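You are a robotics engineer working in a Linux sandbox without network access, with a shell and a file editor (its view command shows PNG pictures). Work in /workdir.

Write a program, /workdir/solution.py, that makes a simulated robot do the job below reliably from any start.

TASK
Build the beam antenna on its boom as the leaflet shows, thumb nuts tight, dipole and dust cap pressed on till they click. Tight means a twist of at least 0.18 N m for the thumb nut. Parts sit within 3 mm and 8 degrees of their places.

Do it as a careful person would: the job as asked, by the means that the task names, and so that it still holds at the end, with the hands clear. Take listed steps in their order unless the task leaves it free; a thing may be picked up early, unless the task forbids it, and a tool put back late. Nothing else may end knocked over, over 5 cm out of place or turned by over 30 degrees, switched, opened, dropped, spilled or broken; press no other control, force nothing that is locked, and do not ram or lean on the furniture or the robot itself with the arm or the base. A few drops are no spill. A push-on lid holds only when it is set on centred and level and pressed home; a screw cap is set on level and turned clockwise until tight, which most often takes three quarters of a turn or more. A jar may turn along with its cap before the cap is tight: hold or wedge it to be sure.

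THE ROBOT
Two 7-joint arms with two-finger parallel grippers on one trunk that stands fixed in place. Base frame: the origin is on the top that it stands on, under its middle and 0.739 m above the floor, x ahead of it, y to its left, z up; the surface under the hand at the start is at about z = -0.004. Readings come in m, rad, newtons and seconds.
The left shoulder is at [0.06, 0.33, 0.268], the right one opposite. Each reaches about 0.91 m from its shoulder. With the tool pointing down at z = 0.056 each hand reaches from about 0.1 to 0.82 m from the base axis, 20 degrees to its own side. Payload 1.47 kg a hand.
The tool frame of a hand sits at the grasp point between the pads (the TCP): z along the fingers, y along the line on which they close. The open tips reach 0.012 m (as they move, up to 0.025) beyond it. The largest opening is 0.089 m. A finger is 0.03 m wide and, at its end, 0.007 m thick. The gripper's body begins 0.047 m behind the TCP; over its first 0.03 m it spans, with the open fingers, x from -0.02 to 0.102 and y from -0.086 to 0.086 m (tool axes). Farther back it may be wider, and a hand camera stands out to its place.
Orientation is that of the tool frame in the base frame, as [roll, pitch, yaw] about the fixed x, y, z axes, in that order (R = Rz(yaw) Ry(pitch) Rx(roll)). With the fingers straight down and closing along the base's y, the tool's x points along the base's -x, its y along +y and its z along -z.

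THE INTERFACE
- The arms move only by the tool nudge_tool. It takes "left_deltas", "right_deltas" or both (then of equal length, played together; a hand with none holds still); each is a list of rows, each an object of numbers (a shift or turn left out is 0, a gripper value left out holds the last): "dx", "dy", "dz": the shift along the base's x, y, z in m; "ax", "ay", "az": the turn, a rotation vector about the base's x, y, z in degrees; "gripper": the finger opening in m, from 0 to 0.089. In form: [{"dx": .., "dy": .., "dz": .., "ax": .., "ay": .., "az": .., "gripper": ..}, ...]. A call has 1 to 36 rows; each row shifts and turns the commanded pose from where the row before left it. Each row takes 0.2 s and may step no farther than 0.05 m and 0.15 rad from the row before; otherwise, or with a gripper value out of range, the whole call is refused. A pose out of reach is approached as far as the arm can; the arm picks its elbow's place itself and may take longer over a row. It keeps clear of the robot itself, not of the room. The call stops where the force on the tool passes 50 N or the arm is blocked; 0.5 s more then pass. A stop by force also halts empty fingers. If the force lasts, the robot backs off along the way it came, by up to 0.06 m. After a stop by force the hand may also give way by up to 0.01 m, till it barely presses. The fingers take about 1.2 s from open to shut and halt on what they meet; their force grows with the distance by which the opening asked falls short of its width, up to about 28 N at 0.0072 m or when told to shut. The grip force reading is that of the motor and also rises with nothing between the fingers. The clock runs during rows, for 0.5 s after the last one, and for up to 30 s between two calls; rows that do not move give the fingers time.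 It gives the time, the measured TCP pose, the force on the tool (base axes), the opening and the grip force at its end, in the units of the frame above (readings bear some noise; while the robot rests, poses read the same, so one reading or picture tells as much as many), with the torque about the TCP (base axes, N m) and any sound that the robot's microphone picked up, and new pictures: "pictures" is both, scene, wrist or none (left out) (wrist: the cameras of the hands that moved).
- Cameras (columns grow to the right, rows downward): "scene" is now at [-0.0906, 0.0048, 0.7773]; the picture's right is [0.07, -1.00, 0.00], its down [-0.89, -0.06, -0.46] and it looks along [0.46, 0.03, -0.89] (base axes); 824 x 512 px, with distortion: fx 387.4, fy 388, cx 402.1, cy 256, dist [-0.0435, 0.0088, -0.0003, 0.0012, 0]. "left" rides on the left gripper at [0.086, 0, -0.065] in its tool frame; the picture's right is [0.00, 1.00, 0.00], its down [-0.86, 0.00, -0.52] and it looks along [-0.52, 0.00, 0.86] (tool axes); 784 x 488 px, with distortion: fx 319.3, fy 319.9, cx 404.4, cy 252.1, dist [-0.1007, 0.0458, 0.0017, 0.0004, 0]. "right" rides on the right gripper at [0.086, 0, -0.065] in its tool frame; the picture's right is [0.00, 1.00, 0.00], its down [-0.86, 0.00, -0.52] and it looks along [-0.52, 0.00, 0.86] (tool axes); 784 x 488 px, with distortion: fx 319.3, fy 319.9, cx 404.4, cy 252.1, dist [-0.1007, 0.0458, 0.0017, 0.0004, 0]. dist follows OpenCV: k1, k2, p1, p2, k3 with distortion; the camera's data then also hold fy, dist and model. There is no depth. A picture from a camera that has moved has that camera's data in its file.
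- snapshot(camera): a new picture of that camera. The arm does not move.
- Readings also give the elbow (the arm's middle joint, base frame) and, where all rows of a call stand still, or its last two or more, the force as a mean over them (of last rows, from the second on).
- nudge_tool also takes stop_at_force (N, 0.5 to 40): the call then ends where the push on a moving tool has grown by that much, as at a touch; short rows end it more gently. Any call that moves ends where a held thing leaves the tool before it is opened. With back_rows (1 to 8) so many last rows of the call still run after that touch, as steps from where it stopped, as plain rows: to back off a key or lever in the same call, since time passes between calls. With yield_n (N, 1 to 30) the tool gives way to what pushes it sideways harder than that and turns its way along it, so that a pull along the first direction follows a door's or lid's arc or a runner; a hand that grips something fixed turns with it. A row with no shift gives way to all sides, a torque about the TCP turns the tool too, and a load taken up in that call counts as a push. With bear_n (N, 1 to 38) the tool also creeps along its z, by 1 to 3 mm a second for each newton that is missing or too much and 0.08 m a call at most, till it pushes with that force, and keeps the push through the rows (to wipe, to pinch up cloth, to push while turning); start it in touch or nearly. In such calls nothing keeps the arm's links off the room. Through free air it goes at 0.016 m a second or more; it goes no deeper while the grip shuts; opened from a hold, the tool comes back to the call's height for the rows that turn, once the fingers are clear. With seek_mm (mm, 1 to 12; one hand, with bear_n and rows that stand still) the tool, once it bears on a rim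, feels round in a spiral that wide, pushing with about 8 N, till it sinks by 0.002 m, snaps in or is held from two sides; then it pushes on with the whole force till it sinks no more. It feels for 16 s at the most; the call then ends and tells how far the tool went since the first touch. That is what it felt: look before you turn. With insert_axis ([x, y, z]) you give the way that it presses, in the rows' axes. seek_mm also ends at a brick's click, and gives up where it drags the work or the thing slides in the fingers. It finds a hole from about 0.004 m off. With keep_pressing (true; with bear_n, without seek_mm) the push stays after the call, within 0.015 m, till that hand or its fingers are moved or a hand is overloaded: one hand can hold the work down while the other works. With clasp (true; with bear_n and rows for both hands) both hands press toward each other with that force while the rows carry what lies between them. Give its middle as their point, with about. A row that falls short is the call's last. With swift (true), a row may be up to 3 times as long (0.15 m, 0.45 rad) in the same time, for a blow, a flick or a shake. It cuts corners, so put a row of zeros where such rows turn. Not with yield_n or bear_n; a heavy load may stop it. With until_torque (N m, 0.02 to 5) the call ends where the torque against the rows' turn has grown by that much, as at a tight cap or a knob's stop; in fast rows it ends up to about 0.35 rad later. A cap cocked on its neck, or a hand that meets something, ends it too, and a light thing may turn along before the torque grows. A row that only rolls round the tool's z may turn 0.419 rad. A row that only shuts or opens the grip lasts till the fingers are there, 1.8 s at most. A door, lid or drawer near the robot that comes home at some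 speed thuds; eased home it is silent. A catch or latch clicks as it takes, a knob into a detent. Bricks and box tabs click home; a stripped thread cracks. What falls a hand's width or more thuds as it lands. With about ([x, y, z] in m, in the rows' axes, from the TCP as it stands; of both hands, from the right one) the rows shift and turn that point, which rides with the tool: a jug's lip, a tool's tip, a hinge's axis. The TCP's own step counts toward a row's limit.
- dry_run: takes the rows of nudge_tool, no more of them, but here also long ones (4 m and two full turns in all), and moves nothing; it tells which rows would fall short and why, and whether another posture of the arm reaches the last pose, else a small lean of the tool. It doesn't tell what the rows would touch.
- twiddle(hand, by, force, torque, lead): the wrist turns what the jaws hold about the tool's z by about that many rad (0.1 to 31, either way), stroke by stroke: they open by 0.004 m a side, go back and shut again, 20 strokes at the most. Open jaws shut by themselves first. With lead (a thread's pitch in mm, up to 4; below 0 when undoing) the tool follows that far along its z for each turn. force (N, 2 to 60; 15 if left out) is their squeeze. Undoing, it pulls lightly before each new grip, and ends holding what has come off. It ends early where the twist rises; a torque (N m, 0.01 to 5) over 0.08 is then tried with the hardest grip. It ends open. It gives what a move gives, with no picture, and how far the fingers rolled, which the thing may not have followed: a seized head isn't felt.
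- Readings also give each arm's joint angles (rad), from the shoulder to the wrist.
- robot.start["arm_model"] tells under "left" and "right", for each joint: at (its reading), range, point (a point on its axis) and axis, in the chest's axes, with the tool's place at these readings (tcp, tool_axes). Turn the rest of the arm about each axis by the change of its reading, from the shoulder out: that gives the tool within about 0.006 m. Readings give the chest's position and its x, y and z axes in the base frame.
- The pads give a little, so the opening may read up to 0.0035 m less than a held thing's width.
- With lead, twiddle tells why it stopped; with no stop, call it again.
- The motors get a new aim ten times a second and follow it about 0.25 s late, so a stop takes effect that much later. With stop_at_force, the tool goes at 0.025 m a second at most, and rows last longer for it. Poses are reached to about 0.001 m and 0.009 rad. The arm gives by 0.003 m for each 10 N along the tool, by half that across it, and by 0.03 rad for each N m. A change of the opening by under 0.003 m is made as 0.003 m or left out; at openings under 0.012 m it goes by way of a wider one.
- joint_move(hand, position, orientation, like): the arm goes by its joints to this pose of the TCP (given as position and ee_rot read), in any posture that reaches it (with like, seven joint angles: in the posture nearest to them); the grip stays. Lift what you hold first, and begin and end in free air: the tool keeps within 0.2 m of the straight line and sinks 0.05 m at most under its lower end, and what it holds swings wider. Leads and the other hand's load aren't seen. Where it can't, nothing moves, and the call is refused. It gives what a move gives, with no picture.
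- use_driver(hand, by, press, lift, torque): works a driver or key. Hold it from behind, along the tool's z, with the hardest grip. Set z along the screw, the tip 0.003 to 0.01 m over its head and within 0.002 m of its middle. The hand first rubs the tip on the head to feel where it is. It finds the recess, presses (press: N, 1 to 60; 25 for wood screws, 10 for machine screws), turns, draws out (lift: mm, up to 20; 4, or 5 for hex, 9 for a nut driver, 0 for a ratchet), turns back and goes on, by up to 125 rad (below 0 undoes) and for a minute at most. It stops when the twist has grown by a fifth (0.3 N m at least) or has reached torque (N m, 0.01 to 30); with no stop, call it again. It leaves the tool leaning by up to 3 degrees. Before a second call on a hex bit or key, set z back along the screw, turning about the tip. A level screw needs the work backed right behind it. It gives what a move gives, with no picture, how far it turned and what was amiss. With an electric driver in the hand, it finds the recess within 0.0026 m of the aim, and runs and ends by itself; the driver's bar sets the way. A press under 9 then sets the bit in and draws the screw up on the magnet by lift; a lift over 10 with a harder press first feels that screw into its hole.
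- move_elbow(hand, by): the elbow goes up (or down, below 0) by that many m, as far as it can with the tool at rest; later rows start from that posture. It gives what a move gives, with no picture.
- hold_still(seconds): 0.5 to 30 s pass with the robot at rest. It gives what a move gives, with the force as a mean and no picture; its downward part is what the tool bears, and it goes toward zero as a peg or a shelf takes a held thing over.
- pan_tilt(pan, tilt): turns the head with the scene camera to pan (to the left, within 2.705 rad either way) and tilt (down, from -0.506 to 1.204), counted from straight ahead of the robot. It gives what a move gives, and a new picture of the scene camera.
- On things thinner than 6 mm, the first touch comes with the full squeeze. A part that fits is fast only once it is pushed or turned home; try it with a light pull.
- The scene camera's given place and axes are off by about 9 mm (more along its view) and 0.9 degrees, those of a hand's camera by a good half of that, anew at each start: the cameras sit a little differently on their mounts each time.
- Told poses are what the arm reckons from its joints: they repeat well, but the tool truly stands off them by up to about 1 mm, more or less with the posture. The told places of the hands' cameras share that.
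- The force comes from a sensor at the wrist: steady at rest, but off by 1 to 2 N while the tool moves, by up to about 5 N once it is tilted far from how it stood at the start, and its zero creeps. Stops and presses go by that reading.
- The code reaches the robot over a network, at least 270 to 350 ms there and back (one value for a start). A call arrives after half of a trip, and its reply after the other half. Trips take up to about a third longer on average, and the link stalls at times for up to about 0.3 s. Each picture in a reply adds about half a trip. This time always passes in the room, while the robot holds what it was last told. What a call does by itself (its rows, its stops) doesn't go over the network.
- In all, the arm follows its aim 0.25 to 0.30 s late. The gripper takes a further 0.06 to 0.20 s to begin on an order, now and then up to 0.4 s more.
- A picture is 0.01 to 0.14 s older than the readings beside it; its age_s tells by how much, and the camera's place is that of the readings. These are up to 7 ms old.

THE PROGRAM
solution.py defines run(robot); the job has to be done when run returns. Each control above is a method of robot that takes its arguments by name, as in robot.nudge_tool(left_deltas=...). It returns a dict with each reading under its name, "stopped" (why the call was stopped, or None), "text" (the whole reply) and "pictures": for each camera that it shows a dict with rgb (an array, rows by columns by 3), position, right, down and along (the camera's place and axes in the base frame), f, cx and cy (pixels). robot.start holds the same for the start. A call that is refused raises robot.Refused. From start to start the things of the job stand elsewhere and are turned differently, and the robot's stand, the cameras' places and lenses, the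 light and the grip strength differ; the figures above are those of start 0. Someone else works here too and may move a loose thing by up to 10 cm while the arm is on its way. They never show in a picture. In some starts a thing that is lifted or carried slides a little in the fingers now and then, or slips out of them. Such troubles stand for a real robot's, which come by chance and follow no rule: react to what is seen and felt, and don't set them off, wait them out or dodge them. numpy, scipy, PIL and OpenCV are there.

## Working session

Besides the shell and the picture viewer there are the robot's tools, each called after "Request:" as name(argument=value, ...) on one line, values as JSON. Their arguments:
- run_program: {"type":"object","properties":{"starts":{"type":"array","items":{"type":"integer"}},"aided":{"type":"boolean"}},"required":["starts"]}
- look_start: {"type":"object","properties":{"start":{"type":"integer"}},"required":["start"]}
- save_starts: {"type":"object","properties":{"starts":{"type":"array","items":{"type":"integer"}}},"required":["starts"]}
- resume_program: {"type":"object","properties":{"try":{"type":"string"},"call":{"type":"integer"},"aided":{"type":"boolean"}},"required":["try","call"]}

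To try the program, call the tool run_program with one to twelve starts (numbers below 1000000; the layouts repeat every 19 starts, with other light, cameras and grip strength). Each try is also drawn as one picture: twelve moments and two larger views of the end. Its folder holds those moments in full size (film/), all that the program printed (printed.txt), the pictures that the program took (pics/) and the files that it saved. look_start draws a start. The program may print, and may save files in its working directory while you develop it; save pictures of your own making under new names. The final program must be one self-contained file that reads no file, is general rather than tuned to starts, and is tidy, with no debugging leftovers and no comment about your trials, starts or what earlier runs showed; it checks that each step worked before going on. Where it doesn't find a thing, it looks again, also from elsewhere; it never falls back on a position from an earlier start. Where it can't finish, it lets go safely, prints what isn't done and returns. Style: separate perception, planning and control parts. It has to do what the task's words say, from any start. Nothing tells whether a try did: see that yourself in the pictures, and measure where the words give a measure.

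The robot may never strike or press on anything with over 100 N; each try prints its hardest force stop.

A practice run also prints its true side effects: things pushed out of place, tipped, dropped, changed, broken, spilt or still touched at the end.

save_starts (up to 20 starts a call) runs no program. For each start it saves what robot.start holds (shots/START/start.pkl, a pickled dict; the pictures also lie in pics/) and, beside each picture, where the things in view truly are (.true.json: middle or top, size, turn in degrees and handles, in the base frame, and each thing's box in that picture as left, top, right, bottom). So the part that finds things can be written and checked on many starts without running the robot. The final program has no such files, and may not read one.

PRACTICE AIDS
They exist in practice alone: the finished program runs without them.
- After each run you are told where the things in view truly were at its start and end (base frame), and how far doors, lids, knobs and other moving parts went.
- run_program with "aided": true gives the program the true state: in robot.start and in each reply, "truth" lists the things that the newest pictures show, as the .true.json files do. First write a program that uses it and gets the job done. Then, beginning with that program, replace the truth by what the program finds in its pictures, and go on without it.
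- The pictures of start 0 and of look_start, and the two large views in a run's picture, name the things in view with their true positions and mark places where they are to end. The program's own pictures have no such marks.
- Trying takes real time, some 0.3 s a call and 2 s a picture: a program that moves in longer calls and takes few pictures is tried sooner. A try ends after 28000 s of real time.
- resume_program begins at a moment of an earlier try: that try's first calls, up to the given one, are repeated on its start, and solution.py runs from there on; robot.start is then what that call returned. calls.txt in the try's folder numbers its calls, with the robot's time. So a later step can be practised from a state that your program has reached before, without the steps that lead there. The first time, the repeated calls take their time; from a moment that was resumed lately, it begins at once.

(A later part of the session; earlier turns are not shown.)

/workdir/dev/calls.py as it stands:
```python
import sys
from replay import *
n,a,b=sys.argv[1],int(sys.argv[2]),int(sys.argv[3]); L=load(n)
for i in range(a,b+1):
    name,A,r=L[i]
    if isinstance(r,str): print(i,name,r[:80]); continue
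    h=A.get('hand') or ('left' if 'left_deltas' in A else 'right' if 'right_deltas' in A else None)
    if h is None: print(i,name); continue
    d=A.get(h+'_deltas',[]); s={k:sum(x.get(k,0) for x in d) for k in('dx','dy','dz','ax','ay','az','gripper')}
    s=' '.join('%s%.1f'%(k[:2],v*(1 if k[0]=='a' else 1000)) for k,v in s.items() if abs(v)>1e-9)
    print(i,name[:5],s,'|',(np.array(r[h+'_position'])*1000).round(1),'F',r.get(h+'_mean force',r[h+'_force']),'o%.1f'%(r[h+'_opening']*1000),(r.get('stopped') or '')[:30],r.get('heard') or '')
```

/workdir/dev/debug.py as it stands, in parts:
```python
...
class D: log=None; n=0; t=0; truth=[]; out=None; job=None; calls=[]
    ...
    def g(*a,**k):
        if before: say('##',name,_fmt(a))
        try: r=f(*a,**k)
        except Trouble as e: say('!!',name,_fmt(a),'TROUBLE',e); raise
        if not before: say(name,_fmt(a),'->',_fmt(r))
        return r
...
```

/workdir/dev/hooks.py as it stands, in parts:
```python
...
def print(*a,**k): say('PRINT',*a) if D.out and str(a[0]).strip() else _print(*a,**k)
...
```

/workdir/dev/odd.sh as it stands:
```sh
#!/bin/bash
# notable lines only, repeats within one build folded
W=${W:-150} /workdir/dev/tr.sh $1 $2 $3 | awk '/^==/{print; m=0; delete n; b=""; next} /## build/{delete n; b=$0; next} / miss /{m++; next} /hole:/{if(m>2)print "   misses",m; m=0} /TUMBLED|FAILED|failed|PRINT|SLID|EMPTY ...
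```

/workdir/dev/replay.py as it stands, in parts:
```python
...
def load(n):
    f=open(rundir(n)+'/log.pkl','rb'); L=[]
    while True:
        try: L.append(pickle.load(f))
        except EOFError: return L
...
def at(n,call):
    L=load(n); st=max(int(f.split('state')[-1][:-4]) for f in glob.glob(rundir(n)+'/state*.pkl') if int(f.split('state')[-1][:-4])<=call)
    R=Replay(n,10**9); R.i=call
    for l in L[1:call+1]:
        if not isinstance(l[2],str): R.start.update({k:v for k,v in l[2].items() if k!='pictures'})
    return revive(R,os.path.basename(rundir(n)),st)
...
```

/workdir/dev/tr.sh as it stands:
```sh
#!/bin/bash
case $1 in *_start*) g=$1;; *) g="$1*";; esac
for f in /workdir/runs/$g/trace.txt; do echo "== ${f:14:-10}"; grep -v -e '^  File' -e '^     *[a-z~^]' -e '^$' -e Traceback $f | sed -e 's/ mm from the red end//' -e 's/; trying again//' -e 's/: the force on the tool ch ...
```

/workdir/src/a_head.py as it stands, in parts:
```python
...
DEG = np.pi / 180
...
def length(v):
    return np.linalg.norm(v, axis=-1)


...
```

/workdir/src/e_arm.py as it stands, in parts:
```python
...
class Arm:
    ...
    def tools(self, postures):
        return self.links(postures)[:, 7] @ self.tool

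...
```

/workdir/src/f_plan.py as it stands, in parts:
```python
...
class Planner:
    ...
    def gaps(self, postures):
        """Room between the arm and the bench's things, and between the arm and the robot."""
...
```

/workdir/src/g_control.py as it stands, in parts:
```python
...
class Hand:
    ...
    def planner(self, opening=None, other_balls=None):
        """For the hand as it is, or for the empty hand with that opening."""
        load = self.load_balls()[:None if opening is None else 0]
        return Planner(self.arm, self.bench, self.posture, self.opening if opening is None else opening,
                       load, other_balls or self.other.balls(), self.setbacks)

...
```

Request:
run_program(starts=[39,55,56,23,21,25], aided=true)

```text
start 39: the program ran to its end; ended at 1702 s after 922 calls; force stops 0; side effects: none; picture: runs/020_start39/film.png
truly, at the start (base frame, m): element saddle middle [0.28, -0.227, 0.013], turned -28.0 degrees; red element middle [0.374, 0.375, 0.021], turned -91.0 degrees; element saddle middle [0.63, -0.357, 0.009], turned 110.0 degrees; gold element middle [0.375, 0.451, 0.021], turned -91.0 degrees; element saddle middle [0.485, -0.023, 0.009], turned -92.0 degrees; green element middle [0.373, 0.337, 0.021], turned -91.0 degrees; element saddle middle [0.463, -0.467, 0.009], turned 30.0 degrees; blue element middle [0.375, 0.413, 0.021], turned -91.0 degrees; thumb nut middle [0.319, -0.276, 0.014], turned -176.0 degrees; thumb nut middle [0.33, -0.336, 0.014], turned -116.0 degrees; thumb nut middle [0.201, -0.379, 0.006], turned 117.0 degrees; thumb nut middle [0.504, -0.309, 0.007], turned -12.0 degrees; loop dipole middle [0.324, 0.276, 0.02], turned -126.0 degrees; dust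 cap middle [0.461, -0.365, 0.014], turned 28.0 degrees; antenna leaflet middle [0.618, 0.041, 0.131], turned -87.0 degrees; parts board middle [0.395, -0.291, 0.003], turned -87.0 degrees
truly, at the end (base frame, m): element saddle middle [0.161, 0.052, 0.009], turned 45.0 degrees; red element middle [0.374, 0.375, 0.021], turned -91.0 degrees; element saddle middle [0.63, -0.357, 0.009], turned 110.0 degrees; gold element middle [0.375, 0.451, 0.021], turned -91.0 degrees; element saddle middle [0.359, 0.18, 0.072], turned -88.0 degrees; green element middle [0.377, 0.339, 0.021], turned -94.0 degrees; element saddle middle [0.463, -0.467, 0.009], turned 30.0 degrees; blue element middle [0.375, 0.413, 0.021], turned -91.0 degrees; thumb nut middle [0.319, -0.276, 0.014], turned -176.0 degrees; thumb nut middle [0.33, -0.336, 0.014], turned -116.0 degrees; thumb nut middle [0.201, -0.379, 0.006], turned 117.0 degrees; thumb nut middle [0.504, -0.309, 0.007], turned -12.0 degrees; loop dipole middle [0.362, 0.104, 0.093], turned -88.0 degrees; dust cap middle [0.252, -0.372, 0.006], turned 108.0 degrees; plan key middle [0.276, 0.546, 0.03], turned -88.0 degrees; white link plug middle [0.273, 0.606, 0.022], turned -88.0 degrees

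start 55: the program ran to its end; ended at 1702 s after 972 calls; force stops 0; side effects: beam nut1 is still touched; picture: runs/020_start55/film.png
truly, at the start (base frame, m): element saddle middle [0.516, -0.377, 0.007], turned -16.0 degrees; red element middle [0.326, 0.377, 0.019], turned -89.0 degrees; element saddle middle [0.171, -0.088, 0.007], turned 44.0 degrees; gold element middle [0.325, 0.453, 0.019], turned -89.0 degrees; element saddle middle [0.254, -0.022, 0.007], turned 2.0 degrees; green element middle [0.327, 0.339, 0.019], turned -89.0 degrees; element saddle middle [0.143, -0.215, 0.007], turned 83.0 degrees; blue element middle [0.325, 0.415, 0.019], turned -89.0 degrees; thumb nut middle [0.465, -0.255, 0.004], turned -155.0 degrees; thumb nut middle [0.241, -0.344, 0.012], turned -159.0 degrees; thumb nut middle [0.29, -0.221, 0.012], turned -134.0 degrees; thumb nut middle [0.173, -0.38, 0.004], turned -60.0 degrees; loop dipole middle [0.216, 0.283, 0.012], turned -176.0 degrees; dust cap middle [0.339, -0.344, 0.012], turned 154.0 degrees; antenna leaflet middle [0.593, -0.017, 0.129], turned -102.0 degrees; antenna boom middle [0.37, 0.01, 0.045], turned -102.0 degrees
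truly, at the end (base frame, m): red element middle [0.403, 0.168, 0.081], turned 78.0 degrees; element saddle middle [0.403, 0.169, 0.07], turned -102.0 degrees; gold element middle [0.371, 0.018, 0.081], turned -103.0 degrees; element saddle middle [0.254, -0.022, 0.007], turned 2.0 degrees; green element middle [0.327, 0.339, 0.019], turned -89.0 degrees; element saddle middle [0.371, 0.018, 0.07], turned 77.0 degrees; blue element middle [0.325, 0.415, 0.019], turned -89.0 degrees; thumb nut middle [0.196, 0.129, 0.062], turned 110.0 degrees; thumb nut middle [0.29, -0.221, 0.012], turned -134.0 degrees; thumb nut middle [0.403, 0.169, 0.097], turned 80.0 degrees; loop dipole middle [0.388, 0.095, 0.091], turned 78.0 degrees; dust cap middle [0.388, 0.095, 0.108], turned -28.0 degrees; antenna boom middle [0.369, 0.01, 0.045], turned -102.0 degrees; element rest middle [0.326, 0.368, 0.007], turned -89.0 degrees; plan key middle [0.413, 0.545, 0.028], turned -102.0 degrees; white link plug middle [0.426, 0.604, 0.02], turned -102.0 degrees

start 56: the program ran to its end; ended at 1701 s after 936 calls; force stops 1, the hardest at 50 N; side effects: none; picture: runs/020_start56/film.png
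truly, at the start (base frame, m): element saddle middle [0.155, 0.061, 0.007], turned 79.0 degrees; red element middle [0.354, 0.391, 0.018], turned -69.0 degrees; element saddle middle [0.237, 0.016, 0.007], turned 179.0 degrees; gold element middle [0.327, 0.462, 0.018], turned -69.0 degrees; element saddle middle [0.48, -0.277, 0.01], turned 145.0 degrees; green element middle [0.367, 0.355, 0.018], turned -69.0 degrees; element saddle middle [0.135, -0.24, 0.007], turned 91.0 degrees; blue element middle [0.34, 0.426, 0.018], turned -69.0 degrees; thumb nut middle [0.249, -0.363, 0.011], turned -167.0 degrees; thumb nut middle [0.14, -0.125, 0.003], turned 148.0 degrees; thumb nut middle [0.445, -0.077, 0.003], turned -152.0 degrees; thumb nut middle [0.496, -0.436, 0.003], turned -161.0 degrees; loop dipole middle [0.5, 0.201, 0.011], turned 167.0 degrees; dust cap middle [0.209, -0.079, 0.003], turned -101.0 degrees; antenna boom middle [0.352, 0.024, 0.044], turned -99.0 degrees; antenna leaflet middle [0.603, -0.011, 0.128], turned -99.0 degrees
truly, at the end (base frame, m): element saddle middle [0.376, 0.185, 0.07], turned 82.0 degrees; red element middle [0.376, 0.185, 0.08], turned -98.0 degrees; element saddle middle [0.237, 0.016, 0.007], turned 179.0 degrees; gold element middle [0.327, 0.462, 0.018], turned -69.0 degrees; green element middle [0.367, 0.355, 0.018], turned -69.0 degrees; element saddle middle [0.135, -0.24, 0.007], turned 91.0 degrees; blue element middle [0.34, 0.426, 0.018], turned -69.0 degrees; thumb nut middle [0.249, -0.363, 0.011], turned -167.0 degrees; thumb nut middle [0.175, -0.088, 0.003], turned -69.0 degrees; loop dipole middle [0.365, 0.111, 0.09], turned 81.0 degrees; dust cap middle [0.365, 0.111, 0.108], turned 41.0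 degrees; antenna boom middle [0.352, 0.024, 0.044], turned -99.0 degrees; plan key middle [0.362, 0.561, 0.027], turned -99.0 degrees; parts board middle [0.35, -0.336, 0.0], turned -110.0 degrees; white link plug middle [0.371, 0.621, 0.019], turned -99.0 degrees; pink channel crystal middle [0.414, 0.553, 0.022], turned -99.0 degrees

start 23: the program ran to its end; ended at 1491 s after 862 calls; force stops 0; side effects: none; picture: runs/020_start23/film.png
truly, at the start (base frame, m): element saddle middle [0.247, -0.347, 0.006], turned 56.0 degrees; red element middle [0.291, 0.347, 0.017], turned -52.0 degrees; element saddle middle [0.579, -0.42, 0.006], turned -136.0 degrees; gold element middle [0.244, 0.406, 0.017], turned -52.0 degrees; element saddle middle [0.492, -0.307, 0.014], turned -161.0 degrees; green element middle [0.314, 0.317, 0.017], turned -52.0 degrees; element saddle middle [0.188, -0.189, 0.006], turned -23.0 degrees; blue element middle [0.267, 0.377, 0.017], turned -52.0 degrees; thumb nut middle [0.216, -0.247, 0.002], turned -173.0 degrees; thumb nut middle [0.29, -0.442, 0.002], turned 136.0 degrees; thumb nut middle [0.386, -0.213, 0.01], turned -104.0 degrees; thumb nut middle [0.221, -0.03, 0.002], turned 99.0 degrees; loop dipole middle [0.322, 0.235, 0.016], turned -24.0 degrees; dust cap middle [0.443, -0.301, 0.011], turned 82.0 degrees; antenna boom middle [0.375, 0.024, 0.043], turned -81.0 degrees; antenna leaflet middle [0.583, 0.081, 0.128], turned -77.0 degrees
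truly, at the end (base frame, m): element saddle middle [0.247, -0.347, 0.006], turned 56.0 degrees; red element middle [0.35, 0.185, 0.079], turned 100.0 degrees; element saddle middle [0.579, -0.42, 0.006], turned -136.0 degrees; gold element middle [0.244, 0.406, 0.017], turned -52.0 degrees; element saddle middle [0.492, -0.307, 0.014], turned -161.0 degrees; green element middle [0.315, 0.317, 0.017], turned -52.0 degrees; element saddle middle [0.35, 0.185, 0.069], turned -80.0 degrees; blue element middle [0.268, 0.376, 0.017], turned -52.0 degrees; thumb nut middle [0.35, 0.185, 0.096], turned 135.0 degrees; thumb nut middle [0.29, -0.442, 0.002], turned 136.0 degrees; thumb nut middle [0.386, -0.213, 0.01], turned -104.0 degrees; thumb nut middle [0.22, -0.026, 0.002], turned 105.0 degrees; loop dipole middle [0.362, 0.111, 0.09], turned 99.0 degrees; dust cap middle [0.362, 0.111, 0.107], turned -88.0 degrees; plan key middle [0.224, 0.54, 0.026], turned -81.0 degrees; pink channel crystal middle [0.276, 0.548, 0.021], turned -81.0 degrees

start 21: the program ran to its end; ended at 1496 s after 844 calls; force stops 0; side effects: none; picture: runs/020_start21/film.png
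truly, at the start (base frame, m): element saddle middle [0.589, -0.406, 0.004], turned 28.0 degrees; red element middle [0.478, 0.293, 0.016], turned -83.0 degrees; element saddle middle [0.419, -0.171, 0.004], turned 93.0 degrees; gold element middle [0.469, 0.368, 0.016], turned -83.0 degrees; element saddle middle [0.265, -0.307, 0.012], turned -34.0 degrees; green element middle [0.483, 0.255, 0.016], turned -83.0 degrees; element saddle middle [0.504, -0.351, 0.004], turned -20.0 degrees; blue element middle [0.474, 0.331, 0.016], turned -83.0 degrees; thumb nut middle [0.18, -0.161, 0.001], turned -91.0 degrees; thumb nut middle [0.369, -0.35, 0.009], turned 68.0 degrees; loop dipole middle [0.488, 0.21, 0.024], turned -83.0 degrees; dust cap middle [0.159, -0.326, 0.001], turned -124.0 degrees; antenna leaflet middle [0.568, -0.069, 0.126], turned -94.0 degrees; antenna boom middle [0.33, -0.065, 0.042], turned -94.0 degrees; element rest middle [0.479, 0.284, 0.004], turned -83.0 degrees; parts board middle [0.324, -0.399, -0.002], turned -94.0 degrees
truly, at the end (base frame, m): element saddle middle [0.589, -0.406, 0.004], turned 28.0 degrees; red element middle [0.342, 0.097, 0.078], turned -95.0 degrees; element saddle middle [0.342, 0.097, 0.067], turned 86.0 degrees; gold element middle [0.331, -0.058, 0.078], turned 86.0 degrees; element saddle middle [0.503, 0.196, 0.024], turned 166.0 degrees; green element middle [0.483, 0.255, 0.016], turned -83.0 degrees; element saddle middle [0.331, -0.058, 0.067], turned 86.0 degrees; blue element middle [0.474, 0.331, 0.016], turned -83.0 degrees; thumb nut middle [0.342, 0.097, 0.095], turned -60.0 degrees; thumb nut middle [0.249, -0.497, 0.002], turned -161.0 degrees; thumb nut middle [0.369, -0.35, 0.009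], turned 68.0 degrees; thumb nut middle [0.099, -0.46, 0.001], turned -2.0 degrees; loop dipole middle [0.337, 0.022, 0.088], turned -95.0 degrees; dust cap middle [0.336, 0.021, 0.107], turned -139.0 degrees; white link plug middle [0.306, 0.531, 0.017], turned -94.0 degrees; plan key middle [0.301, 0.471, 0.025], turned -94.0 degrees

start 25: the program ran to its end; ended at 1684 s after 953 calls; force stops 0; side effects: none; picture: runs/020_start25/film.png
truly, at the start (base frame, m): element saddle middle [0.086, -0.207, 0.007], turned 131.0 degrees; red element middle [0.304, 0.491, 0.018], turned -52.0 degrees; element saddle middle [0.143, 0.088, 0.007], turned -154.0 degrees; gold element middle [0.257, 0.551, 0.018], turned -52.0 degrees; element saddle middle [0.503, -0.207, 0.007], turned -166.0 degrees; green element middle [0.327, 0.461, 0.018], turned -52.0 degrees; element saddle middle [0.262, -0.142, 0.011], turned 98.0 degrees; blue element middle [0.28, 0.521, 0.018], turned -52.0 degrees; thumb nut middle [0.426, 0.124, 0.003], turned -73.0 degrees; thumb nut middle [0.356, -0.24, 0.011], turned -88.0 degrees; thumb nut middle [0.153, -0.056, 0.003], turned 36.0 degrees; thumb nut middle [0.234, -0.393, 0.003], turned -146.0 degrees; loop dipole middle [0.355, 0.424, 0.027], turned -52.0 degrees; dust cap middle [0.375, -0.184, 0.012], turned -157.0 degrees; plan key middle [0.235, 0.672, 0.027], turned -89.0 degrees; white link plug middle [0.234, 0.732, 0.019], turned -89.0 degrees
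truly, at the end (base frame, m): element saddle middle [0.086, -0.207, 0.007], turned 131.0 degrees; red element middle [0.313, 0.304, 0.07], turned -89.0 degrees; element saddle middle [0.519, 0.497, 0.007], turned -90.0 degrees; gold element middle [0.257, 0.551, 0.018], turned -52.0 degrees; element saddle middle [0.503, -0.207, 0.007], turned -166.0 degrees; green element middle [0.327, 0.461, 0.018], turned -52.0 degrees; element saddle middle [0.262, -0.142, 0.011], turned 98.0 degrees; blue element middle [0.28, 0.521, 0.018], turned -52.0 degrees; thumb nut middle [0.426, 0.124, 0.003], turned -73.0 degrees; thumb nut middle [0.356, -0.24, 0.011], turned -88.0 degrees; thumb nut middle [0.314, 0.304, 0.097], turned -87.0 degrees; thumb nut middle [0.234, -0.393, 0.003], turned -146.0 degrees; loop dipole middle [0.315, 0.229, 0.091], turned -89.0 degrees; dust cap middle [0.315, 0.229, 0.108], turned -79.0 degrees; steward radio middle [0.219, -0.591, 0.075], turned -91.0 degrees; steward radio middle [0.33, -0.589, 0.075], turned -87.0 degrees
```

```bash
cd /workdir; W=120 dev/odd.sh 020 | grep -v 'SLID\|identify.*\(dipole\)' | sed -e 's/ mm from.*//' | cut -c1-125 | head -230
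```

```text
== 020_start21
 56 94 ## build dipole 106
145 242 tumble failed the fingers missed the dust cap
146 244 ## build dust cap 106
166 280 PRINT the dust cap has shifted in the fingers
   misses 11
249 414 > {} z127.0 F [2.6, 1.5, 7.2] heard: pop
279 469 > joint_move {} z135.1 F [0.7, 0.1, 2.1] stopped (right hand): the held thing left the tool
279 469 tumble failed the right arm stopped: stopped (right hand): the held thing left the tool
281 472 ## build saddle 31
288 484 identify saddle [388.6 -447.7 12.2 | 180.0 -0.0 -66.7] 0.75 err [-0.4 0.3 0.2] yaw 113.0 tilt 180
300 504 ## put_down right
319 549 identify saddle [249.2 112.7 5.2 | 180.0 -0.0 -179.8] 0.88 err [ 0.2 -0.3 1.2] yaw -180.0 tilt 180
331 572 ## put_down left
367 646 ## put_down left
396 708 > joint_move {} z99.4 F [-1.1, 0.1, -1.8] heard: thud | stopped (left hand): the held thing left the tool
398 711 PRINT the left arm stopped: stopped (left hand): the held thing left the tool
406 723 EMPTY saddle [292.2 199.3 2.7 | 0.0 0.0 0.0]
486 864 TUMBLED red element [300.5 332.1 32.6 | 0.0 55.0 -90.0]
488 868 ## build red element 31
495 879 identify red element [301.1 332.7 -0.2 | 0.5 -78.7 -91.2] 0.98 err [ 0.1 0.7 -0.2] yaw -91.0 tilt 90
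508 902 ## pass_on left
578 1023 TUMBLED thumb nut [502.8 -541.4 32.8 | -90.0 45.0 15.0]
580 1027 ## build thumb nut 31
587 1037 identify thumb nut [536.3 -529.5 6.2 | 90.0 0.0 -151.1] 0.56 err [-0.7 0.5 -0.8] yaw 29.0 tilt 90
590 1043 identify thumb nut [536.4 -529.7 6.4 | 90.0 0.0 -151.5] 0.56 err [-0.6 0.3 -0.6] yaw 29.0 tilt 90
610 1085 ## put_down right
691 1229 TUMBLED saddle [506.3 -496.5 32.8 | -90.0 -0.0 0.0]
693 1232 ## build saddle 186
700 1243 identify saddle [509.6 -501.1 7.4 | 90.0 0.0 -173.8] 0.66 err [-0.4 -0.1 -1.6] yaw 7.0 tilt 90
712 1266 ## put_down right
792 1412 TUMBLED gold element [341.8 283.7 32.6 | 0.0 55.0 -120.0]
794 1415 ## build gold element 186
801 1426 identify gold element [355.9 306.7 0.4 | 0.0 0.0 -120.0] 0.90 err [-0.1 -0.3 -0.6] yaw 61.0 tilt 177
844 1496 END cpu 84
== 020_start23
 56 89 ## build dipole 106
 76 128 ## pass_on left
 77 131 > joint_move {} z242.3 F [0.5, 0.2, -0.5] stopped (left hand): the held thing left the tool
 79 134 PRINT the left arm stopped: stopped (left hand): the held thing left the tool
 95 172 > {'stop_at_force': 4} z39.1 F [0.1, 0.1, -0.5] stopped in row 10 (left hand) TOUCH
 98 179 PRINT the fingers met something beside the dipole
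110 206 PRINT no grip on the dipole is in reach
130 244 ## pass_on left
229 404 TUMBLED dust cap [485.9 -469.4 34.5 | -90.0 -30.0 -90.0]
231 407 ## build dust cap 106
238 418 identify dust cap [489.1 -471.8 5.2 | 90.0 -0.0 -117.4] 0.90 err [0.1 0.2 0.2] yaw 62.0 tilt 90
251 438 ## put_down right
265 468 identify dust cap [245.6 -100.5 2.8 | 180.0 0.0 -170.0] 0.92 err [-0.4 0.5 -0.2] yaw 61.0 tilt 180
276 486 > {'stop_at_force': 8} z58.9 F [-0.3, -0.4, 0.8] stopped in row 7 (right hand): the held thing left the tool
280 491 PRINT the dust cap slipped out of the fingers
300 522 ## put_down right
330 581 ## put_down left
386 690 ## put_down left
444 803 PRINT the dust cap cannot be turned upright
464 835 > joint_move {} z73.8 F [1.0, 0.4, 0.3] stopped (right hand): the held thing left the tool
466 838 PRINT the right arm stopped: stopped (right hand): the held thing left the tool
491 875 REFUSED joint_move was refused: it found no way there; nothing moved
492 875 REFUSED joint_move was refused: it found no way there; nothing moved
494 879 PRINT the right arm has no clear way
498 882 PRINT the right arm has no clear way
589 1042 TUMBLED saddle [359.9 -535.4 34.4 | -90.0 90.0 -60.0]
591 1046 ## build saddle 31
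599 1059 identify saddle [355.1 -542.4 6.9 | -26.8 90.0 10.5] 0.70 err [-0.9 -0.4 -0.1] yaw 37.0 tilt 90
611 1080 ## put_down right
612 1082 > joint_move {} z77.7 F [-0.7, 0.6, -0.7] stopped (right hand): the held thing left the tool
614 1086 PRINT the right arm stopped: stopped (right hand): the held thing left the tool
689 1210 TUMBLED red element [430.4 433.4 34.7 | 0.0 55.0 -90.0]
691 1214 ## build red element 31
698 1225 identify red element [430.3 419.3 -1.8 | -0.0 0.0 -90.2] 0.96 err [ 0.3 0.3 -0.8] yaw 90.0 tilt 180
760 1330 > joint_move {} z183.2 F [-0.4, 0.9, 0.4] heard: thud | stopped (right hand): the held thing left the tool
760 1330 tumble failed the right arm stopped: stopped (right hand): the held thing left the tool
762 1333 ## build thumb nut 31
772 1347 identify thumb nut [202.1 -69.3 2.6 | 180.0 -0.0 -173.9] 0.82 err [0.1 0.7 0.6] yaw -21.0 tilt 180
784 1366 > {'stop_at_force': 8} z54.3 F [-0.8, 0.9, -0.1] stopped in row 6 (right hand): the held thing left the tool
788 1372 PRINT the thumb nut slipped out of the fingers
796 1386 PRINT no grip on the thumb nut is in reach
813 1413 > {'stop_at_force': 8} z60.0 F [-0.9, 0.5, -0.1] stopped in row 8 (right hand): the held thing left the tool
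817 1418 PRINT the thumb nut slipped out of the fingers
862 1490 END cpu 89
== 020_start25
 59 99 ## build dipole 106
152 253 TUMBLED dust cap [403.0 -407.5 35.6 | 90.0 -0.0 120.0]
154 256 ## build dust cap 106
161 266 identify dust cap [414.8 -359.5 7.2 | 90.0 -0.0 179.3] 0.84 err [0.8 0.5 0.2] yaw -2.0 tilt 90
173 285 ## put_down right
188 316 identify dust cap [577.6 -179.8 4.1 | 180.0 0.0 -175.6] 0.92 err [0.6 0.2 0.1] yaw -37.0 tilt 180
201 337 ## put_down right
202 337 REFUSED joint_move was refused: it found no way there; nothing moved
310 538 > {'stop_at_force': 4} z36.5 F [0.1, -0.3, 0.7] stopped in row 15 (right hand): the held thing left the tool
314 547 PRINT the dust cap cannot be turned upright
368 642 PRINT the dust cap has shifted in the fingers
421 733 TUMBLED saddle [519.6 495.1 36.2 | 90.0 90.0 -150.0]
423 737 ## build saddle 31
436 755 identify saddle [464.7 460.1 8.5 | 22.0 90.0 130.9] 0.64 err [0.7 0.1 0.5] yaw -71.0 tilt 90
448 776 ## put_down left
449 776 REFUSED joint_move was refused: it found no way there; nothing moved
450 776 REFUSED joint_move was refused: it found no way there; nothing moved
452 780 PRINT the left arm has no clear way
452 780 ## put_down left
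456 783 PRINT the left arm has no clear way
468 793 FAILED the left arm has no clear way
483 818 > {'stop_at_force': 4} z56.7 F [-0.7, 0.0, 0.0] stopped in row 9 (left hand) TOUCH
484 819 tumble failed the fingers met something beside the red element
485 821 ## build red element 31
485 821 ## put_down left
499 853 PRINT no grip on the red element is in reach
572 976 TUMBLED thumb nut [447.0 -361.5 35.6 | 90.0 75.0 135.0]
574 980 ## build thumb nut 31
581 990 identify thumb nut [458.0 -337.8 4.3 | -180.0 0.0 -179.2] 0.84 err [1. 0.2 1.3] yaw 48.0 tilt 180
594 1012 ## put_down right
608 1041 identify thumb nut [529.1 -82.5 4.1 | 180.0 0.0 -178.2] 0.84 err [0.1 0.5 1.1] yaw 82.0 tilt 180
621 1061 ## put_down right
681 1174 ## put_down left
743 1297 PRINT the thumb nut cannot be turned upright
847 1489 ## put_down left
901 1597 > {'stop_at_force': 8} z74.3 F [0.4, -1.0, 0.1] stopped in row 10 (right hand): the held thing left the tool
905 1602 PRINT the thumb nut slipped out of the fingers
953 1683 END cpu 85
== 020_start39
 56 92 ## build dipole 106
 74 131 PRINT the dipole has been moved
 98 181 ## pass_on left
174 310 TUMBLED dust cap [546.3 -437.8 38.5 | -90.0 -15.0 -15.0]
176 314 ## build dust cap 106
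183 324 identify dust cap [593.2 -456.5 6.7 | 180.0 0.0 -178.2] 0.86 err [ 0.2 -0.5 0.7] yaw 137.0 tilt 180
195 343 ## put_down right
208 372 identify dust cap [274.7 -142.7 7.3 | 180.0 -0.0 -178.0] 0.90 err [0.7 0.3 1.3] yaw 177.0 tilt 180
220 391 ## put_down right
273 496 PRINT the right arm has no clear way
381 707 ## put_down left
409 762 ## put_down left
416 780 PRINT the dust cap cannot be turned upright
575 1085 REFUSED joint_move was refused: it found no way there; nothing moved
576 1085 REFUSED joint_move was refused: it found no way there; nothing moved
578 1088 PRINT the left arm has no clear way
583 1093 PRINT the left arm has no clear way
621 1159 PRINT the right arm has no clear way
714 1328 FAILED the right arm has no clear way
740 1372 TUMBLED saddle [278.0 -492.1 38.4 | 90.0 -0.0 -60.0]
742 1375 ## build saddle 31
749 1389 identify saddle [283.7 -492.4 13.6 | 90.0 0.0 -57.4] 0.74 err [ 0.7 0.6 -0.4] yaw -57.0 tilt 90
762 1414 ## put_down right
790 1476 > joint_move {} z151.8 F [1.0, -1.1, -1.7] stopped (right hand): the held thing left the tool
792 1479 PRINT the right arm stopped: stopped (right hand): the held thing left the tool
794 1481 ## near_seat right saddle 31
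814 1512 identify saddle [356.5 -205.9 17.9 | 180.0 0.0 -161.6] 0.72 err [0.5 0.1 0.9] yaw 19.0 tilt 180
827 1533 ## put_down right
RuntimeError: time
922 1701 END cpu 99
== 020_start55
 56 91 ## build dipole 106
 75 128 ## pass_on left
149 247 TUMBLED dust cap [478.5 -483.8 36.2 | -90.0 -30.0 120.0]
151 250 ## build dust cap 106
161 265 identify dust cap [426.7 -550.9 6.7 | 90.0 0.0 91.4] 0.82 err [-0.3 0.1 -0.3] yaw -89.0 tilt 90
175 287 ## put_down right
270 464 TUMBLED saddle [478.5 -483.8 36.2 | 90.0 0.0 -180.0]
272 467 ## build saddle 31
279 478 identify saddle [484.1 -489.4 11.6 | 90.0 0.0 144.9] 0.62 err [ 0.1 -0.4 -0.4] yaw -35.0 tilt 90
282 486 identify saddle [484.0 -489.3 11.6 | 90.0 0.0 145.4] 0.74 err [-0. -0.3 -0.4] yaw -35.0 tilt 90
294 505 ## put_down right
375 647 TUMBLED red element [506.5 292.5 36.5 | 0.0 -55.0 -90.0]
377 651 ## build red element 31
396 682 ## put_down left
397 684 > joint_move {} z82.0 F [0.2, 2.1, -0.5] stopped (left hand): the held thing left the tool
399 688 PRINT the left arm stopped: stopped (left hand): the held thing left the tool
406 699 identify red element [574.5 313.1 -1.5 | -0.0 0.0 -75.8] 0.92 err [-0.5 0.1 -2.5] yaw 104.0 tilt 180
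464 798 TUMBLED thumb nut [381.1 -509.0 36.2 | 90.0 -45.0 -105.0]
466 801 ## build thumb nut 31
530 905 TUMBLED saddle [522.5 -493.2 36.2 | -90.0 -0.0 30.0]
532 908 ## build saddle 186
540 921 identify saddle [524.0 -485.6 12.5 | 90.0 0.0 -153.1] 0.67 err [-0. 0.4 0.5] yaw 27.0 tilt 90
552 941 ## put_down right
630 1079 TUMBLED gold element [471.9 345.9 36.6 | 0.0 -55.0 -90.0]
632 1082 ## build gold element 186
701 1198 TUMBLED thumb nut [381.1 -509.0 36.2 | 90.0 -0.0 150.0]
703 1201 ## build thumb nut 186
710 1211 identify thumb nut [404.5 -492.7 4.5 | -180.0 -0.0 165.0] 0.78 err [ 23.5 16.3 -31.5] yaw 150.0 tilt 90
722 1229 ## put_down right
739 1264 identify thumb nut [170.3 48.3 4.0 | 180.0 0.0 164.3] 0.78 err [-6.7 7.3 -7. ] yaw -178.0 tilt 135
751 1282 ## put_down left
778 1333 ## put_down left
805 1388 ## put_down right
872 1515 PRINT the thumb nut cannot be turned upright
RuntimeError: time
972 1702 END cpu 87
== 020_start56
 57 94 ## build dipole 106
 79 138 ## pass_on left
164 282 TUMBLED dust cap [386.0 -537.2 35.8 | -90.0 30.0 -30.0]
166 286 ## build dust cap 106
176 301 identify dust cap [434.4 -468.7 4.6 | 180.0 0.0 175.3] 0.92 err [0.4 0.3 0.6] yaw 16.0 tilt 179
181 311 > {'stop_at_force': 4} z27.9 F [1.0, -0.1, 0.7] stopped in row 10 (right hand) TOUCH
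183 314 PRINT the fingers met something beside the dust cap
190 326 identify dust cap [434.4 -468.5 4.5 | -180.0 0.0 170.0] 0.91 err [0.4 0.5 0.5] yaw 16.0 tilt 179
202 348 ## put_down right
205 353 REFUSED joint_move was refused: it found no way there; nothing moved
206 353 REFUSED joint_move was refused: it found no way there; nothing moved
208 356 PRINT the right arm has no clear way
208 356 ## put_down right
212 360 PRINT the right arm has no clear way
268 467 ## put_down left
296 523 > joint_move {} z121.1 F [0.9, 1.0, 1.4] stopped (right hand): the held thing left the tool
298 526 PRINT the right arm stopped: stopped (right hand): the held thing left the tool
307 541 EMPTY dust cap [277.9 -97.8 6.0 | 0.0 0.0 0.0]
396 693 TUMBLED saddle [458.3 225.7 36.1 | -90.0 -0.0 -60.0]
398 697 ## build saddle 31
405 707 identify saddle [488.1 243.9 11.2 | 90.0 -0.0 112.4] 0.55 err [-0.9 -0.1 0.2] yaw -69.0 tilt 90
408 714 identify saddle [488.6 243.8 11.6 | 90.0 -0.0 110.5] 0.64 err [-0.4 -0.2 0.6] yaw -69.0 tilt 90
424 743 ## put_down left
425 743 REFUSED joint_move was refused: it found no way there; nothing moved
426 743 REFUSED joint_move was refused: it found no way there; nothing moved
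428 747 PRINT the left arm has no clear way
428 747 ## put_down left
498 874 > {'stop_at_force': 8} z89.0 F [-0.1, -0.4, 0.4] stopped in row 10 (left hand): the held thing left the tool
500 875 tumble failed the red element slipped out of the fingers
502 879 ## build red element 31
541 941 > {} z105.4 F [-0.6, -0.3, 0.7] stops so far: 1, the hardest at 50 N | stopped in row 2 (left hand): the force o
571 999 TUMBLED thumb nut [341.5 -530.3 35.8 | 90.0 75.0 105.0]
573 1002 ## build thumb nut 31
580 1012 identify thumb nut [376.0 -500.4 3.6 | -180.0 0.0 169.1] 0.84 err [0. 0.6 0.6] yaw -48.0 tilt 180
593 1033 ## put_down right
606 1060 identify thumb nut [384.8 -169.8 4.2 | -180.0 0.0 170.4] 0.84 err [-0.2 1.2 1.2] yaw 27.0 tilt 180
619 1082 ## put_down right
675 1190 ## put_down left
700 1238 ## put_down left
726 1294 > {'stop_at_force': 8} z56.5 F [0.5, 0.1, 0.6] stops so far: 1, the hardest at 50 N | stopped in row 7 (right h
730 1299 PRINT the thumb nut slipped out of the fingers
897 1619 PRINT the thumb nut cannot be turned upright
```

```bash
cd /workdir/dev; python - <<'E'
from replay import *
for n,cs in (('020_start25',(202,449)),('020_start56',(205,425)),('020_start23',(491,)),('020_start39',(575,))):
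  L=load(n)
  for c in cs:
    J=at(n,c-1); h=[h for h in J.hands if h.side==L[c][1]['hand']][0]; q=np.array(L[c][1]['like']); P=h.planner()
    Q=np.linspace(h.posture,q,7); g=P.gaps(Q); T=h.arm.tools(Q)
    print(n,c,h.side,h.posture,q,'\n   gaps',(g[0]*1000).round(),(g[1]*1000).round(),'z',(T[:,2,3]*1000).round(),'slant',(np.arccos(-T[:,2,2])/DEG).round(), T[-1,:2,3])
E
python calls.py 020_start56 534 543;  W=120 ./tr.sh 020_start21 140 262 | awk '/ miss /{m++; if(m>12) next} {print}' | tail -24
```

```text
020_start25 202 right [ 0.29  0.42 -0.01  1.94  0.    0.77 -0.85] [ 0.21  0.1   0.    2.66 -0.54 -0.44  0.27] 
   gaps [42. 34. 35. 45. 65. 81. 79.] [213. 200. 186. 172. 157. 141. 124.] z [ 76.  78.  84.  94. 107. 122. 140.] slant [ 0.  8. 16. 24. 31. 38. 45.] [ 0.52 -0.14]
020_start25 449 left [-0.47  0.14 -0.    2.35  0.41  0.72  1.12] [-0.79  0.96  0.    1.26  0.7   1.8  -2.53] 
   gaps [45. 31. 27. 21. 26. 34.  7.] [166. 188. 208. 226. 241. 254. 263.] z [77. 72. 70. 69. 70. 73. 78.] slant [15. 22. 30. 38. 47. 55. 63.] [0.52 0.56]
020_start56 205 right [ 0.39 -0.15  0.03  2.34 -0.54  0.47  0.53] [ 0.85  0.01  0.    2.57 -1.08 -0.36  0.71] 
   gaps [37. 53. 79. 97. 70. 51. 48.] [168. 163. 158. 152. 147. 142. 130.] z [251. 239. 227. 214. 201. 188. 177.] slant [34. 37. 39. 41. 43. 44. 45.] [0.27 0.12]
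020_start56 425 left [ 0.07  0.59 -0.02  1.68  0.21  1.37  0.31] [-0.28  0.16  0.    2.34  1.04  1.31 -2.5 ] 
   gaps [26. 51. 31. 39. 67. 69. 75.] [237. 227. 217. 206. 194. 181. 168.] z [ 71.  82.  94. 107. 121. 134. 146.] slant [30. 35. 40. 45. 50. 55. 60.] [0.46 0.25]
020_start23 491 right [ 1.13 -0.4   0.04  2.9  -0.03  0.9  -0.12] [ 0.26  0.2   0.5   2.46  0.52  1.25 -2.71] 
   gaps [44. 39. 38. 38. 38. 42. 56.] [ 90.  99. 108. 117. 125. 134. 139.] z [73. 71. 68. 66. 66. 69. 77.] slant [15. 20. 25. 30. 37. 43. 51.] [ 0.16 -0.07]
020_start39 575 left [ 1.    0.05  0.18  2.45 -0.19  0.88  2.72] [ 1.2   0.01  0.    2.47 -0.06  1.18 -0.07] 
   gaps [47. 45. 44. 48. 48. 51. 48.] [131. 132. 134. 135. 136. 138. 140.] z [74. 74. 75. 76. 79. 81. 84.] slant [15. 17. 20. 22. 25. 27. 30.] [0.17 0.08]
534 nudge dz-2.0 | [375.5 185.4 114.1] F [-0.35, -0.71, -0.41] o12.0  
535 nudge dz-2.0 | [375.5 185.3 113. ] F [0.21, -0.43, -0.33] o12.0  
536 nudge  | [375.5 185.3 112.8] F [0.18, -0.39, -0.34] o12.0  
537 nudge dz-2.0 | [375.6 185.3 110.5] F [-0.22, -0.48, 0.06] o12.0  
538 nudge dz-2.0 | [375.6 185.5 108.1] F [-0.46, -0.27, -0.03] o12.0  
539 nudge dz-2.0 | [375.6 185.4 107.1] F [-0.27, -0.29, 0.16] o12.0  
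540 nudge dz-2.0 | [375.9 185.2 105.4] F [-0.07, -0.57, 1.44] o12.0  
541 nudge dz-2.0 | [375.5 185.5 105.4] F [-0.6, -0.3, 0.7] o12.0 stopped in row 2 (left hand):  
542 nudge dz-2.0 | [376.4 185.2 105.4] F [-2.19, 0.21, 4.86] o12.0  
543 nudge dz1.0 | [376.4 185.2 105.4] F [-1.5, -0.04, 3.26] o12.0  
== 020_start21
145 242 tumble failed the fingers missed the dust cap
146 244 ## build dust cap 106
153 256 identify dust cap [158.8 -325.9 2.3 | -0.0 0.0 172.3] 0.92 err [-0.2 0.1 1.3] yaw -124.0 tilt 0
153 256 take right grip(w21 lean30 c3.3) slant 30 spare 16
166 280 PRINT the dust cap has shifted in the fingers
174 292 inspect SLID [ 2.5 -3.3 -0. ] sup 0.65 open 20.4 err [ 2.7 -2. 0.9] yaw -136.0 tilt 1
178 299 miss [0. 0.] [0.2 0.3] [ 0.2 -0.1 4. ]
181 304 miss [-1. 0.] [-0.7 0.5] [-0.3 -0.2 4.4]
184 309 miss [ 1. -1.] [ 1.4 -0.8] [-0. 0.4 4.2]
187 314 miss [ 0. -1.] [ 0.2 -0.5] [-0.7 -0.3 4.2]
191 321 miss [-2. 1.] [-1.7 1.6] [-0.4 1.1 8.2]
194 326 miss [-1. -1.] [-1. -0.4] [-0.2 0. 4.2]
197 332 miss [1. 1.] [1. 1.4] [-0.4 0.1 3.9]
201 338 miss [ 0. -2.] [ 0.7 -1.3] [ 0.1 -0.3 7.8]
205 345 miss [2. 0.] [2.9 0.9] [0.2 0.5 6.7]
209 352 miss [0. 2.] [0.7 2.9] [0.1 0.7 6.6]
212 357 miss [-2. 0.] [-1.5 0.8] [-0.1 -0. 4. ]
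218 367 hole: part [1.4 2.5 4.1] seen [-0.2 -0.4 0. ] cam [ 0.4 0.8 -0.5] F [ 0.9 -0.3 -0.6]
235 393 > {} z126.2 F [-7.4, -4.5, 43.8] heard: snap
249 414 > {} z127.0 F [2.6, 1.5, 7.2] heard: pop
256 424 on_seat 1.6 err [-0.6 0.4 -0.8] yaw -139.0 tilt 0
```

```bash
cd /workdir/dev; python calls.py 020_start21 218 254 | cut -c1-90; grep -l "pop" ../runs/*/trace.txt; grep -h "heard" ../runs/0{17,18,19,20}*/trace.txt | grep -o "F \[.*heard: [a-z, ]*" | grep -v thud | sed 's/stops so far.*|//' | tr '\n' ';' | sed 's/heard: //g; s/F //g'
```

```text
218 nudge dz-2.0 | [339.   19.6 129. ] F [0.76, -0.67, 0.07] o20.4  
219 nudge  | [339.   19.6 129. ] F [0.55, -0.8, 0.11] o20.4  
220 nudge dz-2.0 | [339.4  19.7 127.9] F [-0.27, -0.61, 2.29] o20.4  
221 nudge dz-2.0 | [339.3  19.4 127.8] F [-0.23, -0.56, 6.23] o20.4  
222 nudge dz-2.0 | [339.8  19.9 127.8] F [-1.79, -2.02, 10.85] o20.4  
223 nudge dz-2.0 | [339.9  19.9 127.7] F [-3.24, -3.06, 15.06] o20.4  
224 nudge dz-2.0 | [339.9  19.9 127.6] F [-4.83, -4.52, 19.56] o20.4  
225 nudge dx-1.0 dy-1.0 | [339.9  19.8 127.6] F [-3.06, -2.7, 18.41] o20.4  
226 nudge dz-2.0 | [339.9  19.8 127.4] F [-4.38, -3.93, 22.33] o20.4  
227 nudge dz-2.0 | [339.8  19.7 126.6] F [-4.87, -4.65, 24.28] o20.4  
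228 nudge dx-1.0 dy-1.0 | [339.7  19.6 126.6] F [-3.41, -2.75, 23.79] o20.4  
229 nudge dz-2.0 | [339.8  19.7 126.6] F [-4.43, -3.93, 27.92] o20.4  
230 nudge dz-2.0 | [339.8  19.7 126.5] F [-5.87, -5.19, 32.43] o20.4  
231 nudge dx-1.0 dy-1.0 | [339.8  19.6 126.5] F [-5.27, -3.18, 31.81] o20.4  
232 nudge dz-2.0 | [339.8  19.7 126.5] F [-6.56, -4.3, 35.97] o20.4  
233 nudge dx-1.0 | [339.7  19.7 126.5] F [-5.27, -4.45, 35.72] o20.4  
234 nudge dz-2.0 | [339.7  19.6 126.5] F [-5.8, -3.43, 38.85] o20.4  
235 nudge dz-2.0 | [339.7  19.6 126.2] F [-7.52, -4.47, 43.51] o20.4  snap
236 nudge dx-1.0 | [339.6  19.6 126.2] F [-6.1, -4.56, 43.53] o20.4  
237 nudge dz2.0 | [339.6  19.6 126.2] F [-4.37, -3.03, 39.0] o20.4  
238 nudge dx-1.0 | [339.5  19.6 126.2] F [-2.78, -2.88, 38.35] o20.4  
239 nudge dz2.0 | [339.5  19.6 126.2] F [-1.06, -1.29, 33.76] o20.4  
240 nudge dz2.0 | [339.5  19.6 126.2] F [0.56, 0.28, 29.27] o20.4  
241 nudge dz2.0 | [339.4  19.6 126.2] F [2.3, 1.86, 24.73] o20.4  
242 nudge dz2.0 | [339.4  19.6 126.2] F [3.98, 3.43, 20.15] o20.4  
243 nudge dx1.0 dy1.0 | [339.4  19.6 126.2] F [2.28, 1.74, 19.46] o20.4  
244 nudge dz2.0 | [339.4  19.6 126.2] F [2.98, 2.43, 17.29] o20.4  
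245 nudge dx1.0 dy1.0 | [339.5  19.7 126.2] F [2.04, 0.05, 18.13] o20.4  
246 nudge dz2.0 | [339.4  19.7 126.2] F [3.62, 1.54, 13.63] o20.4  
247 nudge dx1.0 | [339.5  19.7 126.2] F [1.09, -0.81, 15.22] o20.4  
248 nudge dz2.0 | [339.5  19.7 126.2] F [2.56, 0.59, 10.81] o20.4  
249 nudge dz2.0 | [339.1  19.1 127. ] F [2.69, 1.1, 7.48] o20.4  pop
250 nudge dz1.0 | [339.1  18.9 127. ] F [3.51, 2.29, 5.04] o20.4  
251 nudge dx1.0 dy1.0 | [339.1  19.1 127. ] F [2.75, 0.37, 5.51] o20.4  
252 nudge dz1.0 | [339.2  19.1 127. ] F [1.88, 0.71, 4.18] o20.4  
253 nudge gr33.0 | [339.3  19.  127. ] F [0.04, -0.36, 0.77] o32.4  
254 nudge dx18.2 dy-12.8 dz39.1 | [355.    5.5 164.3] F [0.2, -0.3, 0.3] o32.4  
../runs/020_start21/trace.txt
[-4.4, 5.8, 21.7] snap;[-9.2, 6.8, 30.8] snap;[-4.0, -5.6, 23.8] snap;[-3.4, -4.6, 19.2] snap;[-2.7, -3.8, 23.8] snap;[-8.5, 7.8, 30.2] snap;[-3.5, -5.7, 14.1] snap;[-0.6, -0.5, 15.9] snap;[-2.0, -4.1, 14.4] snap;[-2.2, -2.3, 22.4] snap;[-2.6, -4.9, 17.9] snap;[-4.7, -4.6, 31.5] snap;[-4.2, -6.0, 24.2] snap;[-3.9, 3.9, 27.4] snap;[-7.4, -4.5, 43.8] snap;[2.6, 1.5, 7.2] pop;[-4.2, -5.7, 29.3] snap;[-4.1, -5.5, 21.7] snap;[-4.3, 5.2, 32.4] snap;[-0.9, -6.2, 11.5] snap;[-2.1, -2.7, 18.8] snap;[-2.4, -3.6, 17.0] snap;[-5.7, 4.6, 16.7] snap;[-2.9, -5.7, 26.9] snap;[-2.5, -4.5, 21.0] snap;
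```

```bash
cd /workdir/dev; W=120 ./tr.sh 020_start39 555 660 | grep -v identify | head -24; python - <<'E'
from replay import *
n='020_start39'; L=load(n)
last=None
for i,l in enumerate(L):
    if isinstance(l[2],str): continue
    for x in l[2].get('truth') or []:
        if x['name']=='green element':
            if last is not None and length(np.array(x['centre'])-last[1])>0.002: print('green moved',last[0],i,x['centre'])
            last=(i,np.array(x['centre']))
E
W=120 ./tr.sh 020_start39 56 100
```

```text
== 020_start39
561 1064 take left grip(w21 lean165 c5.5) slant 15 spare 16
574 1085 inspect [ 0. 0. -0.] sup 0.58 open 20.8 err [0.2 0.3 1.1] yaw 85.0 tilt 180
574 1085 ## put_down left
575 1085 REFUSED joint_move was refused: it found no way there; nothing moved
576 1085 REFUSED joint_move was refused: it found no way there; nothing moved
577 1085 REFUSED joint_move was refused: it found no way there; nothing moved
577 1085 !! put_down left TROUBLE the left arm has no clear way
578 1088 PRINT the left arm has no clear way
578 1088 ## put_down left
580 1090 REFUSED joint_move was refused: it found no way there; nothing moved
581 1090 REFUSED joint_move was refused: it found no way there; nothing moved
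582 1090 REFUSED joint_move was refused: it found no way there; nothing moved
582 1090 !! put_down left TROUBLE the left arm has no clear way
583 1093 PRINT the left arm has no clear way
583 1093 ## put_down left
584 1093 REFUSED joint_move was refused: it found no way there; nothing moved
585 1093 REFUSED joint_move was refused: it found no way there; nothing moved
586 1093 REFUSED joint_move was refused: it found no way there; nothing moved
586 1093 !! put_down left TROUBLE the left arm has no clear way
587 1096 PRINT the left arm has no clear way
587 1096 ## put_down left
591 1108 > {'stop_at_force': 3} z32.3 F [-0.4, -1.2, -2.2] stopped in row 12 (left hand) TOUCH
604 1132 take right grip(w21 lean165 c5.7) slant 15 spare 16
green moved 95 96 [0.377, 0.339, 0.021]
== 020_start39
 56 92 ## build dipole 106
 63 106 identify dipole [324.0 275.7 21.6 | -141.5 -90.0 -8.4] 0.66 err [-0. -0.3 1.6] yaw -126.0 tilt 90
 63 106 take left grip(w4 lean90 c7.0) slant 0 spare 16
 74 131 PRINT the dipole has been moved
 81 143 identify dipole [324.2 274.7 21.4 | 169.0 -90.0 41.1] 0.57 err [ 0.2 -1.3 1.4] yaw -126.0 tilt 90
 84 151 identify dipole [323.5 275.7 21.3 | -172.6 -90.0 22.7] 0.63 err [-0.5 -0.3 1.3] yaw -126.0 tilt 90
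 84 151 take left grip(w4 lean90 c7.0) slant 0 spare 16
 98 181 inspect [0. 0. 0.] sup 0.14 open 4.4 err [-0.3 -0.7 2. ] yaw 74.0 tilt 90
 98 181 ## pass_on left
RuntimeError: time
```

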